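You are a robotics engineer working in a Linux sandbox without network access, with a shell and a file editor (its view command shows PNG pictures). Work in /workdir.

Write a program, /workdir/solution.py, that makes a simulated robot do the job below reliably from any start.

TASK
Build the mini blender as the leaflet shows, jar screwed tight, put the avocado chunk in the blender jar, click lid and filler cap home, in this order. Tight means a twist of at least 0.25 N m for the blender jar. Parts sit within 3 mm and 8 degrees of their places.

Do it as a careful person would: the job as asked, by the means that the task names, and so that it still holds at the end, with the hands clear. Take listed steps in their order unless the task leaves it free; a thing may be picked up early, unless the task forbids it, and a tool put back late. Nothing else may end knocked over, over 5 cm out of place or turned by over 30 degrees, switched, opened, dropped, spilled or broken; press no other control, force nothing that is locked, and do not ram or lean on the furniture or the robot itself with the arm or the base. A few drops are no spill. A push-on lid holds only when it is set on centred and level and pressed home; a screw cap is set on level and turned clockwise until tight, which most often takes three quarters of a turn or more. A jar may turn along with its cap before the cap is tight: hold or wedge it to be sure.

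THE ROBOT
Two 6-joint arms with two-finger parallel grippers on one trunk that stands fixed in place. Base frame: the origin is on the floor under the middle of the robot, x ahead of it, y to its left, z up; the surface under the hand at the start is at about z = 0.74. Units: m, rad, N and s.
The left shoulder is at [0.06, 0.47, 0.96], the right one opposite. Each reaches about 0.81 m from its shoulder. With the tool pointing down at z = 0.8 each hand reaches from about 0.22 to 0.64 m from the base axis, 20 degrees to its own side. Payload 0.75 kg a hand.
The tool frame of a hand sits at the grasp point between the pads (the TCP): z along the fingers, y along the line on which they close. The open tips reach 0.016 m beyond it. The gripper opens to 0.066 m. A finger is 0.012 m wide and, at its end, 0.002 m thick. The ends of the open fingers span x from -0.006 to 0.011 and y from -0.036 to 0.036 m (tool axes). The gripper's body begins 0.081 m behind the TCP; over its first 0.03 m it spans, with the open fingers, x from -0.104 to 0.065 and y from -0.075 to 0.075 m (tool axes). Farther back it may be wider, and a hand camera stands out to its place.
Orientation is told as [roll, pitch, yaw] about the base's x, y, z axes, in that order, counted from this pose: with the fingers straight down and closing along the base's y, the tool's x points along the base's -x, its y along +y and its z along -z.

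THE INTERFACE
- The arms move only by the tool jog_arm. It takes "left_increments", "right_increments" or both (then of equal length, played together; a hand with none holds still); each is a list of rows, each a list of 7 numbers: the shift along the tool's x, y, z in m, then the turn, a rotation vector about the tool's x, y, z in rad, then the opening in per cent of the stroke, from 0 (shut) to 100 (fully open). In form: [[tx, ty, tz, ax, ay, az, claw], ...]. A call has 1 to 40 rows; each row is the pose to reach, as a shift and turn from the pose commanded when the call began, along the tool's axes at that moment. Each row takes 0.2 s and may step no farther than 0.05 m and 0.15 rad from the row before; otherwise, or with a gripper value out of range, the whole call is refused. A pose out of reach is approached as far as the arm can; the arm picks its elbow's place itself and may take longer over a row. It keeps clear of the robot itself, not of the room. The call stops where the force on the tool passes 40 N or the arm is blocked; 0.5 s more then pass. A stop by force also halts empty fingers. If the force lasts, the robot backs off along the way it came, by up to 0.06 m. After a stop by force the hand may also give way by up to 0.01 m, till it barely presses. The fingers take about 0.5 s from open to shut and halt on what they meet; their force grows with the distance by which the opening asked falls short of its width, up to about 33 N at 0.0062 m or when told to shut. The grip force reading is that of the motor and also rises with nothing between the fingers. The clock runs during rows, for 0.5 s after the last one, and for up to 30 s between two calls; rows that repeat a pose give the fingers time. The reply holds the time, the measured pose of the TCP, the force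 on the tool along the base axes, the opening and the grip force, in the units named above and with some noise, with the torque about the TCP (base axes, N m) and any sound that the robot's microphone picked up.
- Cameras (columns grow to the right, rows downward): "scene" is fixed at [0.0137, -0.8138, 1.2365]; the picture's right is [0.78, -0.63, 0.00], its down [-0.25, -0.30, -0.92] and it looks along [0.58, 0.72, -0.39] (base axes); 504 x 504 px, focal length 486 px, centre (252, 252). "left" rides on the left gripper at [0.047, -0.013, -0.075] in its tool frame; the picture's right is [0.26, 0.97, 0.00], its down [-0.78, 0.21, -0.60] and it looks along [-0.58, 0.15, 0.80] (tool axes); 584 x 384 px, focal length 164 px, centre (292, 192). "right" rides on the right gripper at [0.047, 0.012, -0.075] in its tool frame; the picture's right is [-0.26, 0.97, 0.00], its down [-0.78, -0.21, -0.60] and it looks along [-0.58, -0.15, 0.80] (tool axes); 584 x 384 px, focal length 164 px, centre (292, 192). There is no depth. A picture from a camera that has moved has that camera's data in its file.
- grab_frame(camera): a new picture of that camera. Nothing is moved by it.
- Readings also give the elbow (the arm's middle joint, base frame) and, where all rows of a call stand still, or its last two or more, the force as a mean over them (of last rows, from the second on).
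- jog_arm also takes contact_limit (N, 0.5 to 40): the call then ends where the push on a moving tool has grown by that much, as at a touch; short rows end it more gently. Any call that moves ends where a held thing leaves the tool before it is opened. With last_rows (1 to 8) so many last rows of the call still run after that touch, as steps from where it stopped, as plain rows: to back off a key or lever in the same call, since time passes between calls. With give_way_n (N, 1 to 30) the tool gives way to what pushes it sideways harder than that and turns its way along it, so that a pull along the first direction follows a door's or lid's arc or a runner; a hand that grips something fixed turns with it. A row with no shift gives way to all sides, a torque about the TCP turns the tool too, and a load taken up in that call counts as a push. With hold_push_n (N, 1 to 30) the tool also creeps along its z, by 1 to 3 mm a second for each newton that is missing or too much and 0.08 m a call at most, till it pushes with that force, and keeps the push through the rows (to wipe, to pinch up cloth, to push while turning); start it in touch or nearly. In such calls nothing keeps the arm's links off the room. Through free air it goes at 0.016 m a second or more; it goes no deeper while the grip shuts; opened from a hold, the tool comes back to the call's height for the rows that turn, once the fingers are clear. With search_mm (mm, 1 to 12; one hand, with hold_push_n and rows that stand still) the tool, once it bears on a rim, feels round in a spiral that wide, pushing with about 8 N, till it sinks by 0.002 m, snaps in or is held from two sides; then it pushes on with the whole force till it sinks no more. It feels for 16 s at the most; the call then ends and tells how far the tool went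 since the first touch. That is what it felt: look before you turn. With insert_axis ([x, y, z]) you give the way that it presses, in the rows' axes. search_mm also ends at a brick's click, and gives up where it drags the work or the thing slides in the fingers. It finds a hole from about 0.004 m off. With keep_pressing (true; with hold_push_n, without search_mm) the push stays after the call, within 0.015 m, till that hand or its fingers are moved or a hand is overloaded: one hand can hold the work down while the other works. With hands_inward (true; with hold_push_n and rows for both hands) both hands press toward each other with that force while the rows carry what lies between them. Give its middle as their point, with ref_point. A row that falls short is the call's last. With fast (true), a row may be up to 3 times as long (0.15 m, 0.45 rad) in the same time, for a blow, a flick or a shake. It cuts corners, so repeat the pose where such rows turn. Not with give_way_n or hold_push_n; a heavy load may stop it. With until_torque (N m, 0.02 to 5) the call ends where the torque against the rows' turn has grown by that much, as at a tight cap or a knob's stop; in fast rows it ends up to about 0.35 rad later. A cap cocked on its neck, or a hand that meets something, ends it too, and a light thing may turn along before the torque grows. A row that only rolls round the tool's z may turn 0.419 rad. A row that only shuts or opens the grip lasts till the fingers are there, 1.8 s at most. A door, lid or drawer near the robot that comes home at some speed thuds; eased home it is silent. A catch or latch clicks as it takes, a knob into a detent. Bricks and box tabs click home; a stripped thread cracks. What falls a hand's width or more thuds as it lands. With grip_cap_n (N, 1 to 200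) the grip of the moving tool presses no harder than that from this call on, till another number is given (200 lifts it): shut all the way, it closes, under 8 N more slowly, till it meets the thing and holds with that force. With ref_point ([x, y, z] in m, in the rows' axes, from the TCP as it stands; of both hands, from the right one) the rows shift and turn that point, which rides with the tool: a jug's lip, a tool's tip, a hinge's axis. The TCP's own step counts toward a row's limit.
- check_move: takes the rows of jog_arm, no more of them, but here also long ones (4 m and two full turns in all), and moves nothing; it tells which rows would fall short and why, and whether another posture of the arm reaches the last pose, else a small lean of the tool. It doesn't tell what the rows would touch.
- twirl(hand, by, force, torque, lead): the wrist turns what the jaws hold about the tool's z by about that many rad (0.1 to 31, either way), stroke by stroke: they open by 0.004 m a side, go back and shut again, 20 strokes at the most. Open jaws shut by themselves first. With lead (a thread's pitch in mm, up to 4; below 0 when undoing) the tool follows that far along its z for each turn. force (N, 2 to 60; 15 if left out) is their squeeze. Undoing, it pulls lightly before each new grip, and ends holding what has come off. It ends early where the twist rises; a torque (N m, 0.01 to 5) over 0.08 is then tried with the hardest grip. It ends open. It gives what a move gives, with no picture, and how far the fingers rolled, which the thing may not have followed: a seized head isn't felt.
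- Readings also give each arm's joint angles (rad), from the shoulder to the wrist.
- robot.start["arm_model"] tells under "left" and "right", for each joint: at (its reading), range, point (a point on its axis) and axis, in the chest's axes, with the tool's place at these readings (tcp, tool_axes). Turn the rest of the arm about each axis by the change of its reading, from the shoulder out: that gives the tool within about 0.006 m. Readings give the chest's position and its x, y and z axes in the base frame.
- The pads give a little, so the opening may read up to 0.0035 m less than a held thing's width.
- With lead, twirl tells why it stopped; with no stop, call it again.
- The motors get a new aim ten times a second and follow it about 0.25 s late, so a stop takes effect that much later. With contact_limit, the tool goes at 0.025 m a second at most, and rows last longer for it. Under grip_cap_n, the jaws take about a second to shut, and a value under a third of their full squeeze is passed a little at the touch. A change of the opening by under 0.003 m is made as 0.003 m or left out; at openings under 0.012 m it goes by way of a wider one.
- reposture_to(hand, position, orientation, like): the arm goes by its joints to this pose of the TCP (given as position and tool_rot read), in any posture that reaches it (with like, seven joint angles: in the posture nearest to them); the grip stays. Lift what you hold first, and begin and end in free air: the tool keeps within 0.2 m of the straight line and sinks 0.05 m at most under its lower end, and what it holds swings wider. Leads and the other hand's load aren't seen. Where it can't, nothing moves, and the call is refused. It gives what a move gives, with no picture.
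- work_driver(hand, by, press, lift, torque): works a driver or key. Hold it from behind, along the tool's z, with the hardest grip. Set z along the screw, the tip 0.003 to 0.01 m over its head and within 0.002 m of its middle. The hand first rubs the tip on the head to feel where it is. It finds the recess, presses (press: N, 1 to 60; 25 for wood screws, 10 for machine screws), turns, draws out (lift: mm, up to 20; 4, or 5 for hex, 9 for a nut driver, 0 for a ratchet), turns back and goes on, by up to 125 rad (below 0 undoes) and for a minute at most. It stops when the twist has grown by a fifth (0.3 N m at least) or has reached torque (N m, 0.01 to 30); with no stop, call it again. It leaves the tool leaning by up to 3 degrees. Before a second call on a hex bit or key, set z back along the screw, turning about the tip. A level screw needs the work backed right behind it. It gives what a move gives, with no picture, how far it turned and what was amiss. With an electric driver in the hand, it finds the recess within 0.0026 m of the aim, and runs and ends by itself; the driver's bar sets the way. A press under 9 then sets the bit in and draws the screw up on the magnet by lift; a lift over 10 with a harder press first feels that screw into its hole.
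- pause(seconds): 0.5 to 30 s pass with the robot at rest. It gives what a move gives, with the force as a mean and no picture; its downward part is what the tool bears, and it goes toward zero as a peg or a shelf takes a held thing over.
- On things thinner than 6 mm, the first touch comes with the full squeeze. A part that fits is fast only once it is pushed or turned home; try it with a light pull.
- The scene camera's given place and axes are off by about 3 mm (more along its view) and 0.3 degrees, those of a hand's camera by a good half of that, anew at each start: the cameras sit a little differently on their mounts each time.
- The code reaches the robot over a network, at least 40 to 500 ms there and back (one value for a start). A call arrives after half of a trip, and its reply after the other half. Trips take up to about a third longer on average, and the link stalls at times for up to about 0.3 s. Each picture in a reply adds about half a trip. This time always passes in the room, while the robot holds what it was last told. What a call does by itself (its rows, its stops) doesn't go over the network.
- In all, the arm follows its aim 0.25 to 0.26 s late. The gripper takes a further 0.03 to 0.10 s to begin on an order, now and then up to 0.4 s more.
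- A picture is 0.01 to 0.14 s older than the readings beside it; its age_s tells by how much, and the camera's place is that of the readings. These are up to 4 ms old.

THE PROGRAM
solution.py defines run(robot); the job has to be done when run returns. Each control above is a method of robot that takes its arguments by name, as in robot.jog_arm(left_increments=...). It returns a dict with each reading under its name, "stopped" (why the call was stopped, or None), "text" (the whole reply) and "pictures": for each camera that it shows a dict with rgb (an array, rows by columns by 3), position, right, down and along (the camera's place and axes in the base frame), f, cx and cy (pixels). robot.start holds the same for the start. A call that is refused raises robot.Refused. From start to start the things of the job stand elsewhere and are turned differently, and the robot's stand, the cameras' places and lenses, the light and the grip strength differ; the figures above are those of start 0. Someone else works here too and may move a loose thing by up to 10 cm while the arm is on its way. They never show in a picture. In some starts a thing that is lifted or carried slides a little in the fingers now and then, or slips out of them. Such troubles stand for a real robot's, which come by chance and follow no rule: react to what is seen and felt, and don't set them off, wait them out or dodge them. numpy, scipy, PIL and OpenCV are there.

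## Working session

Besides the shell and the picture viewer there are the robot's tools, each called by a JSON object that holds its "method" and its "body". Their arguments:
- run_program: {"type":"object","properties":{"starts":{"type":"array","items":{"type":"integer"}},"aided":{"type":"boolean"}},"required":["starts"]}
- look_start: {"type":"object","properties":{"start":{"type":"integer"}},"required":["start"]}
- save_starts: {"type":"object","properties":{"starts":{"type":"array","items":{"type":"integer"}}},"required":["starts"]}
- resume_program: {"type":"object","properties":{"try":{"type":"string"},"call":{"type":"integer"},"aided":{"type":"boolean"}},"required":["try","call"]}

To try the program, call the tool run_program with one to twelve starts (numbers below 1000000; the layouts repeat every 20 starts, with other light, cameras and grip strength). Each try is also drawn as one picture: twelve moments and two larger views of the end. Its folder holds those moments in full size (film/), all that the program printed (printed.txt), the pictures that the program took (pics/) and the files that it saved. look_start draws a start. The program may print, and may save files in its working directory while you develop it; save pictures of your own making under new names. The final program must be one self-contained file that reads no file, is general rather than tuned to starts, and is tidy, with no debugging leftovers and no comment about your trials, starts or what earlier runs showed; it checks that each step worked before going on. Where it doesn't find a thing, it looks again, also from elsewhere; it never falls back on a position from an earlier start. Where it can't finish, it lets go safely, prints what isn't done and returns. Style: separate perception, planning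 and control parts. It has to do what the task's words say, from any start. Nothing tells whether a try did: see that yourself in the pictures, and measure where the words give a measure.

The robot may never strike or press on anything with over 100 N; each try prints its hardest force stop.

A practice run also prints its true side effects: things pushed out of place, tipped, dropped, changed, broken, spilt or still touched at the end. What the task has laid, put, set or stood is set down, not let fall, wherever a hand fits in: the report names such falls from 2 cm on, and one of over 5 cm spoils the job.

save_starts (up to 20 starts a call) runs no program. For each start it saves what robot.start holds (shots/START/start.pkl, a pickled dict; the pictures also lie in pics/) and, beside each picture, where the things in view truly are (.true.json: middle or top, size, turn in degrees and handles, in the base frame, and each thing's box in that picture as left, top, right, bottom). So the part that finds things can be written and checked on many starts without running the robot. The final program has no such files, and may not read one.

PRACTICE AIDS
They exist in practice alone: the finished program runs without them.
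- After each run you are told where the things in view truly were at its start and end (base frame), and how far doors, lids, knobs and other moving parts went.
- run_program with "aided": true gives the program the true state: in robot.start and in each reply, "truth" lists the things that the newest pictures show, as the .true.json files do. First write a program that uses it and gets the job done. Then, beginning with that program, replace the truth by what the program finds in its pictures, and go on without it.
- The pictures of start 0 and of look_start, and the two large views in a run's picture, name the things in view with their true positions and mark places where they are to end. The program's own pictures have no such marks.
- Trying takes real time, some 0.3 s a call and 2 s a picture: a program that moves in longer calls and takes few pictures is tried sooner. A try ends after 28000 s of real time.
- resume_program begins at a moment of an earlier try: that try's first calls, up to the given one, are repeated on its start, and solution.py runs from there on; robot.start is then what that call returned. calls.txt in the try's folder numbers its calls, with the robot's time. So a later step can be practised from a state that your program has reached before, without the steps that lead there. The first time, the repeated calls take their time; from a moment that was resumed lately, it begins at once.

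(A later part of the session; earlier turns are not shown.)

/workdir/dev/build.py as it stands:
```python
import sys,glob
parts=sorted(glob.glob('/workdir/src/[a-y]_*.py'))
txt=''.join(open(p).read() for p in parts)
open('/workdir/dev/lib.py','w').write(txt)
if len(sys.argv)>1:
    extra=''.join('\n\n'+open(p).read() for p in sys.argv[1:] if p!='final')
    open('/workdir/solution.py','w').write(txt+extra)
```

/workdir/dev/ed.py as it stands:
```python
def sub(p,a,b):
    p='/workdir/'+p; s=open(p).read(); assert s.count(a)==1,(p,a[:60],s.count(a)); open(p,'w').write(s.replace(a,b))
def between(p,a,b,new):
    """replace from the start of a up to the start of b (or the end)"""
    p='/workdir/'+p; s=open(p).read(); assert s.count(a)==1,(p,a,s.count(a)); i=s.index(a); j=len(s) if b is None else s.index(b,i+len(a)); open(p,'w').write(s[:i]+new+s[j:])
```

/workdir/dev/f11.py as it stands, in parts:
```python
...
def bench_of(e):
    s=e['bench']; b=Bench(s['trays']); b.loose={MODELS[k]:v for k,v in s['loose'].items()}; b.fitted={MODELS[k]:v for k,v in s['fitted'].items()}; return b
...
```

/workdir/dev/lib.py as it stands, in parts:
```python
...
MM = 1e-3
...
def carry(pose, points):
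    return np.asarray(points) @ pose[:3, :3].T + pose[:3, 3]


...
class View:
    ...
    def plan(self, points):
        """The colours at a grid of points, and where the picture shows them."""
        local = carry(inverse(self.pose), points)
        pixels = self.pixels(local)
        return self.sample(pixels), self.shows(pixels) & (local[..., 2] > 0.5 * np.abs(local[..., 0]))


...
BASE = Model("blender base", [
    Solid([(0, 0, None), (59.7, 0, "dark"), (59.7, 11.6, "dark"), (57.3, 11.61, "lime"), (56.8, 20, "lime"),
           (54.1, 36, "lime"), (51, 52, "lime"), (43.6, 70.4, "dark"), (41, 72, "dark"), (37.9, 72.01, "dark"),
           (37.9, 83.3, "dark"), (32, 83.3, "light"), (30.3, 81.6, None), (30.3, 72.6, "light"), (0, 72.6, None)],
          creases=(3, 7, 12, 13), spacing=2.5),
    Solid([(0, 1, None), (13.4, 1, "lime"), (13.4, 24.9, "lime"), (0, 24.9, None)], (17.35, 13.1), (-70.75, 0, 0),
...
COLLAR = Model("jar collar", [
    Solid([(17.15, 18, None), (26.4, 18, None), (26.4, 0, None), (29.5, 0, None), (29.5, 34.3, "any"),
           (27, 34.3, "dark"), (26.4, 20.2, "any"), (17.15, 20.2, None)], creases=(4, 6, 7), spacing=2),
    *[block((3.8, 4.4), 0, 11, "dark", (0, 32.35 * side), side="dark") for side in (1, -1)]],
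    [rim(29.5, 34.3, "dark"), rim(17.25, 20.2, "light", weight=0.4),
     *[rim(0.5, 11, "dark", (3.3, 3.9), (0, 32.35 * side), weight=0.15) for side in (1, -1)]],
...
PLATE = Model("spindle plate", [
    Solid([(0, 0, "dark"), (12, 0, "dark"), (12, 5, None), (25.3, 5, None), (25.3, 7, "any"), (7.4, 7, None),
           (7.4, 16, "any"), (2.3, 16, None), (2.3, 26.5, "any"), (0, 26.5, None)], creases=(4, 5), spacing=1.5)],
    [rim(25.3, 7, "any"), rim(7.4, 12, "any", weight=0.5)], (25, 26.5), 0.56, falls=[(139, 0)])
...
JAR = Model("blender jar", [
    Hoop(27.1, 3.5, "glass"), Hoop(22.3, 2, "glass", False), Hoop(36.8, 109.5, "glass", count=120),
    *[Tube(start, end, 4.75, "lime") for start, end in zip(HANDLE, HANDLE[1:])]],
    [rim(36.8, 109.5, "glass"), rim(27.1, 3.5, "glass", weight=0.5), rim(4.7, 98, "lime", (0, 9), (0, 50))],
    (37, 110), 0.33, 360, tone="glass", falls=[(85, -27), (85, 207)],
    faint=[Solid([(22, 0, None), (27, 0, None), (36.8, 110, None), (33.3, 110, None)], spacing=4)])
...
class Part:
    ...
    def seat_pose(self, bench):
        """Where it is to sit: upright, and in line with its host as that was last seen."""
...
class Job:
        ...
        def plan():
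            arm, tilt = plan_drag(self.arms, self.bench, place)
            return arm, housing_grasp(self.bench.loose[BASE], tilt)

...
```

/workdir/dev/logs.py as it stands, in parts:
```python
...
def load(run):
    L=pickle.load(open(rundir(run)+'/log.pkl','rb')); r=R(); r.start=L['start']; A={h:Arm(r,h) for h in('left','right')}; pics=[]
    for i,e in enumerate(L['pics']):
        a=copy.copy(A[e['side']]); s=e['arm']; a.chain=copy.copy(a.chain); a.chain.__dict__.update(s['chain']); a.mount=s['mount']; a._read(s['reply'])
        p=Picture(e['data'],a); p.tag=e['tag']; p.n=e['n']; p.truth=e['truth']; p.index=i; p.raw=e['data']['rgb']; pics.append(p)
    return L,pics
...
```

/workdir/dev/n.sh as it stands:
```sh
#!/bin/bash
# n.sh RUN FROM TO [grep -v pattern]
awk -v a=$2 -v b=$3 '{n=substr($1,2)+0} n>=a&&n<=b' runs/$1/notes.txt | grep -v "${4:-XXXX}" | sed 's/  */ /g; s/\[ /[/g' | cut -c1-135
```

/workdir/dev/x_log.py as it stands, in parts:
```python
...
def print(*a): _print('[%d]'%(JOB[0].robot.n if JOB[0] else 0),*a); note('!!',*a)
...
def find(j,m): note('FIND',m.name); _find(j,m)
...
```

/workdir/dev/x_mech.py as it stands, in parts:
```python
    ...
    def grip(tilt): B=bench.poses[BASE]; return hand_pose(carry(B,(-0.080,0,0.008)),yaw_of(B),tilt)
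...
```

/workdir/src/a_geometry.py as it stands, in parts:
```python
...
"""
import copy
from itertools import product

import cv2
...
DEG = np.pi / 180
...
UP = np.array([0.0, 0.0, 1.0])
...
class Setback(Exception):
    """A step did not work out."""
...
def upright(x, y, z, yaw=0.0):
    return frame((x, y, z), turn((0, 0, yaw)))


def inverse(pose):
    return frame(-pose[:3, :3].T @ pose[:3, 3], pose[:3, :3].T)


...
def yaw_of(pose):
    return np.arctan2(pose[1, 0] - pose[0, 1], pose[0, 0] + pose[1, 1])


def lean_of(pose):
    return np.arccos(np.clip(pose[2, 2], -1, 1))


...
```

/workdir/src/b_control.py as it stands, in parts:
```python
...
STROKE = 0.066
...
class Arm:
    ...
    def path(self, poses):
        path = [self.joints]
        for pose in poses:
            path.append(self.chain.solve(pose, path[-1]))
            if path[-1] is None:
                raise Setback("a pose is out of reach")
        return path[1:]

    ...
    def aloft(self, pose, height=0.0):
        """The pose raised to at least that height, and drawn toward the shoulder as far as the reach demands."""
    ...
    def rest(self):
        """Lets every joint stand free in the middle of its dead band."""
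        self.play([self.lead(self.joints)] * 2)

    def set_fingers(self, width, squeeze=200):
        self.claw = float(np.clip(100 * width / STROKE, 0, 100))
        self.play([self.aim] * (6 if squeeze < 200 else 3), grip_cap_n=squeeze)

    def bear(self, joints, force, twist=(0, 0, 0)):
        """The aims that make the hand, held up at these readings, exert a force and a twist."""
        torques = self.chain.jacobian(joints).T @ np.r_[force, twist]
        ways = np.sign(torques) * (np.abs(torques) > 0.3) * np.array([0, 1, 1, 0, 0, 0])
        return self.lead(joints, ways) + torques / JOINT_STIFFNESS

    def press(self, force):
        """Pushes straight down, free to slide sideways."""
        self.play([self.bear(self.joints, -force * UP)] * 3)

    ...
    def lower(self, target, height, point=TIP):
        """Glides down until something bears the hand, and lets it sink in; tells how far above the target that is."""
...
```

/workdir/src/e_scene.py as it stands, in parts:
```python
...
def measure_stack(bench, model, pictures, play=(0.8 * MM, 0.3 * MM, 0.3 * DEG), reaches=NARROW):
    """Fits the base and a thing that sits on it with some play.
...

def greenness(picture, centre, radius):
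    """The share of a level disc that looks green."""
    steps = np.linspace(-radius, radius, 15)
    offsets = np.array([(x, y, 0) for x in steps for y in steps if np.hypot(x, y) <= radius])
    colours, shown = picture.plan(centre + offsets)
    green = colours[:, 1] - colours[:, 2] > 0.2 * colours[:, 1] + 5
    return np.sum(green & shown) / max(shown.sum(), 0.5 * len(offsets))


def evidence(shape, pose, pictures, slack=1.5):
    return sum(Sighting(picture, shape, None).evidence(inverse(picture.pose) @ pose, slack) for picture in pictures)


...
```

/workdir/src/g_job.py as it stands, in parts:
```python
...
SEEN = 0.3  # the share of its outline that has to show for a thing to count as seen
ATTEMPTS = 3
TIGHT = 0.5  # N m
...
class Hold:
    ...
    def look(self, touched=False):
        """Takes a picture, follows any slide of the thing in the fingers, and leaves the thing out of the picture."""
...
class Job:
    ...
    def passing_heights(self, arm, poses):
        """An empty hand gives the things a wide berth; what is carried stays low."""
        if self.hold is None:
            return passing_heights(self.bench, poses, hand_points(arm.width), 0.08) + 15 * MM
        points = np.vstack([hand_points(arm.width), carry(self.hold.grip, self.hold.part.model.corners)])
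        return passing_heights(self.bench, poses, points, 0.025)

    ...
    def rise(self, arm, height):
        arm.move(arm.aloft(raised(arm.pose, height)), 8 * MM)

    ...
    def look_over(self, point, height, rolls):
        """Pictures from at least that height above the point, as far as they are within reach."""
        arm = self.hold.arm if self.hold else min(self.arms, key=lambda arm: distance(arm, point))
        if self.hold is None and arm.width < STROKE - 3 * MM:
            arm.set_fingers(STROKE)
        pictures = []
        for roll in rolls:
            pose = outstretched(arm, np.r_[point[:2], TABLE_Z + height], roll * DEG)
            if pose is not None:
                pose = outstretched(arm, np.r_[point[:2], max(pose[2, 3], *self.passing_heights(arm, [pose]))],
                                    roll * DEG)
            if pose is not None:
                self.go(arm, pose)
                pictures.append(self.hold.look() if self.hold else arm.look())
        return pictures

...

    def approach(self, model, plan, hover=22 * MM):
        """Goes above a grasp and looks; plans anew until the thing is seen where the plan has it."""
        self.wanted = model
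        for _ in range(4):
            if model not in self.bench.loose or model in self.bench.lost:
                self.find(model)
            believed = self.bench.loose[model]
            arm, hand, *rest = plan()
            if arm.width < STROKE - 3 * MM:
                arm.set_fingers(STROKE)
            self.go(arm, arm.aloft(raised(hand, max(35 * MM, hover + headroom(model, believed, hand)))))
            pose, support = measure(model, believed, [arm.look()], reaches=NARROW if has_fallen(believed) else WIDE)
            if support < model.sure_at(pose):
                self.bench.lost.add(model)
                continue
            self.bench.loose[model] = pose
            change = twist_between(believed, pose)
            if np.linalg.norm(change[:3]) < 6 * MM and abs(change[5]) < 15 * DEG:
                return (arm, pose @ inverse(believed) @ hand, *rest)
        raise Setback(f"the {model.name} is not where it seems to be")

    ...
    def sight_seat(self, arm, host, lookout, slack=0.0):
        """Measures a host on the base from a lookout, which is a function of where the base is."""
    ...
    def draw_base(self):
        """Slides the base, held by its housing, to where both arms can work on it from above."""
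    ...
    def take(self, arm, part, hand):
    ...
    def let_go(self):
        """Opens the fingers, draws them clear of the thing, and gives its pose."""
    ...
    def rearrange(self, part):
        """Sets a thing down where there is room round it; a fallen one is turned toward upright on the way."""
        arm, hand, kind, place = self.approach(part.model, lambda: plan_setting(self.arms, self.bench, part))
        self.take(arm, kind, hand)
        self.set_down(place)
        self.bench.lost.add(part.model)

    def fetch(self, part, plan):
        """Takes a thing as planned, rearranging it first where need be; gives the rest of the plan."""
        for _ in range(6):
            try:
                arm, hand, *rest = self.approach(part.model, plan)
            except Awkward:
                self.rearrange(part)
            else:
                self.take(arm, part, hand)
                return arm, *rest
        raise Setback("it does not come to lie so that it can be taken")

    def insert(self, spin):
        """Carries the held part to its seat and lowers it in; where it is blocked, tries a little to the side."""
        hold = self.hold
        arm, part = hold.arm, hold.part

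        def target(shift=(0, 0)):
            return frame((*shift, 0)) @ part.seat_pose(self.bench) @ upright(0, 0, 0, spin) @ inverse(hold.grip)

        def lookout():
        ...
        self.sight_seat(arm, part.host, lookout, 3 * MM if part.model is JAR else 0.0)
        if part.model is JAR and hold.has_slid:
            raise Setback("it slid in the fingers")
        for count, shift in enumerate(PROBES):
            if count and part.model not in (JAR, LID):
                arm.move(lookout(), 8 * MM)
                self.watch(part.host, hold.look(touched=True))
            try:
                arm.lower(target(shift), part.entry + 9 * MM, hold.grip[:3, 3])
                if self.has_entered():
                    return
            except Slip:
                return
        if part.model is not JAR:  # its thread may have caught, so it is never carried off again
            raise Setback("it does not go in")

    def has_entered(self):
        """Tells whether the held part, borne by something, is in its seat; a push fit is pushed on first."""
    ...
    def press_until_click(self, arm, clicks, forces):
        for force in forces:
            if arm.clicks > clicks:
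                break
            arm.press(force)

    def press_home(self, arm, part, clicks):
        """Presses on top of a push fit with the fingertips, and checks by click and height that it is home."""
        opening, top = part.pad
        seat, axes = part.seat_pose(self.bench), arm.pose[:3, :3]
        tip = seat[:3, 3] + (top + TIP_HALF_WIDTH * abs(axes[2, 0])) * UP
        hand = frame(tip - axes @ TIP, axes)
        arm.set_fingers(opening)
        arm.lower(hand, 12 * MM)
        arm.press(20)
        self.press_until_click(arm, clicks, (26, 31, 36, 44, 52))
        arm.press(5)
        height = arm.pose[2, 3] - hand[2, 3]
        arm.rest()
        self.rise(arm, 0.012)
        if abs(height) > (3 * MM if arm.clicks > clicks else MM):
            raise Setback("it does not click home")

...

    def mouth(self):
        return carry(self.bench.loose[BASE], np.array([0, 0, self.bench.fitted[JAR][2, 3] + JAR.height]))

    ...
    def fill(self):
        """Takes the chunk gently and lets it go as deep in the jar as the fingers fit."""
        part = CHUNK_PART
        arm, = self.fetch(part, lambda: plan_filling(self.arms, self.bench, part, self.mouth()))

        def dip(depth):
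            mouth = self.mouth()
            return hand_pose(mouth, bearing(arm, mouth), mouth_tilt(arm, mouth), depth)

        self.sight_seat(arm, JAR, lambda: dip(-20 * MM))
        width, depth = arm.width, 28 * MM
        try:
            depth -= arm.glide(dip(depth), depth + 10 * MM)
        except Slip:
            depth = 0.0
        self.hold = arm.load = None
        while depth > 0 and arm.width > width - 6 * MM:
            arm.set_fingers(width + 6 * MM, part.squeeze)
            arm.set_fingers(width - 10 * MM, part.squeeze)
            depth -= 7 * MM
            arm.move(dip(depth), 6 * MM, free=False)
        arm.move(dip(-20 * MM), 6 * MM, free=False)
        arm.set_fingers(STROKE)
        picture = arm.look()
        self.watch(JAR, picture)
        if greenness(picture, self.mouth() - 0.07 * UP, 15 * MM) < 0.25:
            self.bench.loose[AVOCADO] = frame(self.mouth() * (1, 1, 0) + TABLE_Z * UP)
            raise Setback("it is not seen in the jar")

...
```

View /tmp/a.png

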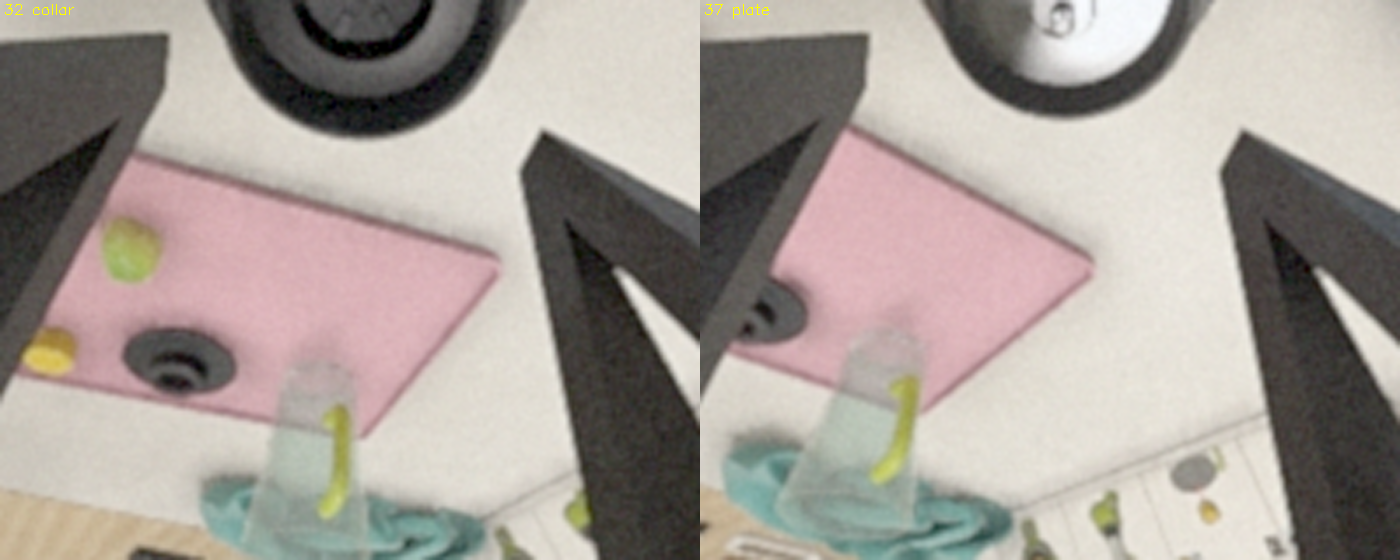

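```bash
cd /workdir/dev && cat > f12.py <<'EOF'
from logs import *
exec(open('f11.py').read().split('out={}')[0].split('import re')[1])
out={}
for run in sys.argv[1:]:
    L,pics=load(run)
    for p,e in zip(pics,L['pics']):
        b=bench_of(e)
        if e['hold'] or not b.fitted or p.width<0.063: continue
        last=list(b.fitted)[-1]
        if last.name.split()[-1]!=p.tag or last not in(COLLAR,PLATE): continue
        c=carry(b.loose[BASE],np.array([0,0,93.5*MM])); st=np.linspace(-.02,.02,15)
        o=np.array([(x,y,0) for x in st for y in st if np.hypot(x,y)<=.02]); col,sh=p.plan(c+o)
        out.setdefault(last.name,[]).append('%.2f'%(np.median(col[sh].mean(1))/np.percentile(p.rgb.mean(2)[p.clear>0],75)))
for k,v in out.items(): print(k,' '.join(sorted(v)))
EOF
python3 f12.py 032_start18 032_start2 032_start4 032_start7 033_start21 033_start23 033_start25 033_start31 033_start33 034_start12 034_start14 034_start15 038_start12 039_start14 028_start10 028_start9 027_start1
```

```text
spindle plate 0.80 1.10 1.13 1.14 1.15 1.15 1.16 1.17 1.19 1.21 1.22 1.23 1.23 1.26 1.29 1.31 1.31
jar collar 0.12 0.13 0.15 0.18 0.19 0.20 0.20 0.22 0.23 0.23 0.25 0.25 0.25 0.26 0.27
```

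```bash
cd /workdir && python3 - <<'EOF'
import sys; sys.path.insert(0,'dev')
from ed import *
g='src/g_job.py'; e='src/e_scene.py'
between(e,'def greenness(','def evidence(','''def disc_colours(picture, centre, radius):
    """The colours that show on a level disc."""
    steps = np.linspace(-radius, radius, 15)
    offsets = np.array([(x, y, 0) for x in steps for y in steps if np.hypot(x, y) <= radius])
    colours, shown = picture.plan(centre + offsets)
    return colours[shown]


def greenness(colours):
    return np.sum(colours[:, 1] - colours[:, 2] > 0.2 * colours[:, 1] + 5) / max(len(colours), 75)


def gleams(picture, centre, radius):
    """Tells whether most of a level disc is bright, as bare metal is."""
    bright = 0.5 * np.percentile(picture.rgb.mean(2)[picture.clear > 0], 75)
    colours = disc_colours(picture, centre, radius)
    return np.sum(colours.mean(1) > bright) > len(colours) / 2


''')
sub(g,'greenness(picture, self.mouth() - 0.07 * UP, 15 * MM)','greenness(disc_colours(picture, self.mouth() - 0.07 * UP, 15 * MM))')
sub(g,'''    def approach(self, model, plan, hover=22 * MM):
        """Goes above a grasp and looks; plans anew until the thing is seen where the plan has it."""
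        self.wanted = model
        for _ in range(4):
            if model not in self.bench.loose or model in self.bench.lost:
                self.find(model)
            believed = self.bench.loose[model]
            arm, hand, *rest = plan()
            if arm.width < STROKE - 3 * MM:
                arm.set_fingers(STROKE)
''','''    def locate(self, model):
        if model not in self.bench.loose or model in self.bench.lost:
            self.find(model)

    def approach(self, model, plan, hover=22 * MM):
        """Goes above a grasp and looks; plans anew until the thing is seen where the plan has it."""
        self.wanted = model
        for _ in range(4):
            self.locate(model)
            arm, hand, *rest = plan()
            believed = self.bench.loose[model]
            arm.open_wide()
''')
sub(g,'''        if self.hold is None and arm.width < STROKE - 3 * MM:
            arm.set_fingers(STROKE)
''','''        if self.hold is None:
            arm.open_wide()
''')
sub('src/b_control.py','''    def bear(self''','''    def open_wide(self):
        if self.width < STROKE - 3 * MM:
            self.set_fingers(STROKE)

    def bear(self''')
between(g,'    def fetch(self, part, plan):','    def insert(','''    def planned(self, part, plan):
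        """The plan for a thing, which is rearranged until it allows one."""
        for _ in range(7):
            self.locate(part.model)
            try:
                return plan()
            except Awkward:
                self.rearrange(part)
        raise Setback("it does not come to lie so that it can be taken")

    def fetch(self, part, plan):
        """Takes a thing as planned; gives the arm and the rest of the plan."""
        arm, hand, *rest = self.approach(part.model, lambda: self.planned(part, plan))
        self.take(arm, part, hand)
        return arm, *rest

''')
sub(g,'''            try:
                arm.lower(target(shift), part.entry + 9 * MM, hold.grip[:3, 3])
                if self.has_entered():
                    return
            except Slip:
                return
''','''            arm.lower(target(shift), part.entry + 9 * MM, hold.grip[:3, 3])
            if self.has_entered():
                return
''')
between(g,'        arm.lower(hand, 12 * MM)\n        arm.press(20)','    def mouth(self)','''        if -3 * MM < arm.lower(hand, 12 * MM) < part.entry + 3 * MM:
            arm.press(20)
            self.press_until_click(arm, clicks, (26, 31, 36, 44, 52))
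            arm.press(5)
        arm.rest()
        self.rise(arm, 0.012)
        if arm.clicks == clicks:
            raise Setback("it does not click home")

    def inspect(self, arm, part):
        """Tells from above whether the part lies on its seat."""
        model = part.model
        arm.open_wide()
        picture = arm.look()
        base, pose, _, support = measure_stack(self.bench, model, [picture], (1.5 * MM, MM, 2 * DEG))
        seated = np.linalg.norm(pose[:2, 3] - part.seat[:2]) < 3.5 * MM and lean_of(pose) < 7 * DEG
        shows = gleams(picture, carry(base @ pose, 7 * MM * UP), 20 * MM) if model is PLATE else support > 0.85 * model.sure
        if seated and shows:
            self.bench.loose[BASE], self.bench.fitted[model] = base, upright(*part.seat, yaw_of(pose))
        return seated and shows

    # ---- the steps

    def preview(self, part, plan):
        """Measures a seat with the empty hand from where it will fit the part, whose glass would bend the view."""
        arm, hand, spin = self.planned(part, plan)
        hand = upright(0, 0, 10 * MM, spin) @ inverse(self.bench.loose[part.model]) @ hand
        arm.open_wide()
        self.sight_seat(arm, part.host, lambda: arm.aloft(part.seat_pose(self.bench) @ hand))

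    def fit(self, part):
        """Takes a part to its seat and makes sure that it is home; one that slips out right above it may be, too."""
        model, bench = part.model, self.bench
        plan = partial(plan_fitting, self.arms, bench, part)
        if JAR not in bench.fitted:
            self.draw_base()
        if model is JAR:
            self.preview(part, plan)
        arm, spin = self.fetch(part, plan)
        clicks = arm.clicks
        try:
            self.insert(spin)
        except Slip:
            if np.linalg.norm((self.hold.pose - part.seat_pose(bench))[:2, 3]) > 15 * MM:
                raise
        pose = self.let_go()
        bench.fitted[model] = upright(*part.seat, yaw_of(inverse(bench.loose[BASE]) @ pose))
        try:
            if part.pad is not None:
                self.press_home(arm, part, clicks)
            for _ in range(3):
                self.rise(arm, 0.015)
                if self.inspect(arm, part) or part.pad is not None:
                    return
            raise Setback("it is not seen on its seat")
        except Setback:
            if arm.clicks == clicks:
                bench.loose[model] = bench.loose[BASE] @ bench.fitted.pop(model)
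                raise

''')
sub('src/a_geometry.py','import copy\n','import copy\nfrom functools import partial\n')
sub(g,'ATTEMPTS = 3','ATTEMPTS = 5')
EOF
cat > dev/r.py <<'EOF'
RESUME=('034_start28',536)
def _lost(j): j.bench.lost={JAR}; j.find(JAR)
HOOKS.append(_lost)
EOF
python3 dev/build.py dev/x_log.py dev/r.py && python3 -c "import solution"
```

```text
(no output)
```

{"method": "resume_program", "body": {"try": "034_start28", "call": 536, "aided": true}}

```text
start 28: the program ran to its end; ended at 3099 s after 720 calls; force stops 0; side effects: none; picture: runs/040_start28/film.png
truly, at the start (base frame, m): jar collar middle [0.4, 0.097, 0.762], turned -30.0 degrees; spindle plate middle [0.495, 0.202, 0.758], turned -70.0 degrees; sealing ring middle [0.487, 0.095, 0.748], turned -90.0 degrees; drive coupling middle [0.32, 0.087, 0.751], turned -90.0 degrees; speed knob middle [0.425, 0.277, 0.748], turned -78.0 degrees; blunt beater middle [0.296, 0.298, 0.748], turned 85.0 degrees; blender jar middle [0.48, -0.333, 0.799], turned -90.0 degrees; avocado chunk middle [0.345, -0.247, 0.757], turned 115.0 degrees; blender jar top [0.48, -0.348, 0.759], turned 90.0 degrees; jar lid middle [0.385, -0.353, 0.755], turned -90.0 degrees; filler cap middle [0.305, -0.363, 0.754], turned -90.0 degrees; mini blender base middle [0.445, -0.078, 0.782], turned -90.0 degrees; pink drying tray middle [0.405, -0.303, 0.746], turned -90.0 degrees; blue drying tray middle [0.405, 0.147, 0.747], turned -90.0 degrees; yellow t-shirt middle [0.621, 0.183, 0.771], its own corners (two of the hem, then the upper outer ends) [[0.701, 0.187, 0.741], [0.629, 0.179, 0.741], [0.573, 0.281, 0.741], [0.677, 0.106, 0.741]], the middle of its top edge [0.538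, 0.206, 0.746], 21% lying open; hair towel middle [0.602, -0.561, 0.761], its own corners [[0.678, -0.485, 0.743], [0.61, -0.542, 0.743], [0.463, -0.507, 0.778], [0.566, -0.684, 0.746]], 28% lying open
truly, at the end (base frame, m): jar collar middle [0.359, -0.04, 0.829], turned -94.0 degrees; spindle plate middle [0.36, -0.04, 0.84], turned -102.0 degrees; sealing ring middle [0.359, -0.041, 0.835], turned -105.0 degrees; speed knob middle [0.28, -0.036, 0.774], turned -93.0 degrees; blunt beater middle [0.359, -0.04, 0.854], turned 30.0 degrees; blender jar middle [0.353, -0.054, 0.893], turned 64.0 degrees; blender jar top [0.359, -0.04, 0.853], turned -116.0 degrees; jar lid middle [0.359, -0.04, 0.953], turned -48.0 degrees; filler cap middle [0.359, -0.04, 0.968], turned -64.0 degrees; pink drying tray middle [0.406, -0.303, 0.746], turned -90.0 degrees; hair towel middle [0.602, -0.561, 0.761], its own corners [[0.678, -0.485, 0.743], [0.61, -0.542, 0.743], [0.463, -0.507, 0.778], [0.566, -0.684, 0.746]], 28% lying open; blue drying tray middle [0.405, 0.147, 0.747], turned -90.0 degrees; brush cushion middle [0.483, -0.797, 0.746], turned -5.0 degrees
[1256] The job is done.
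```

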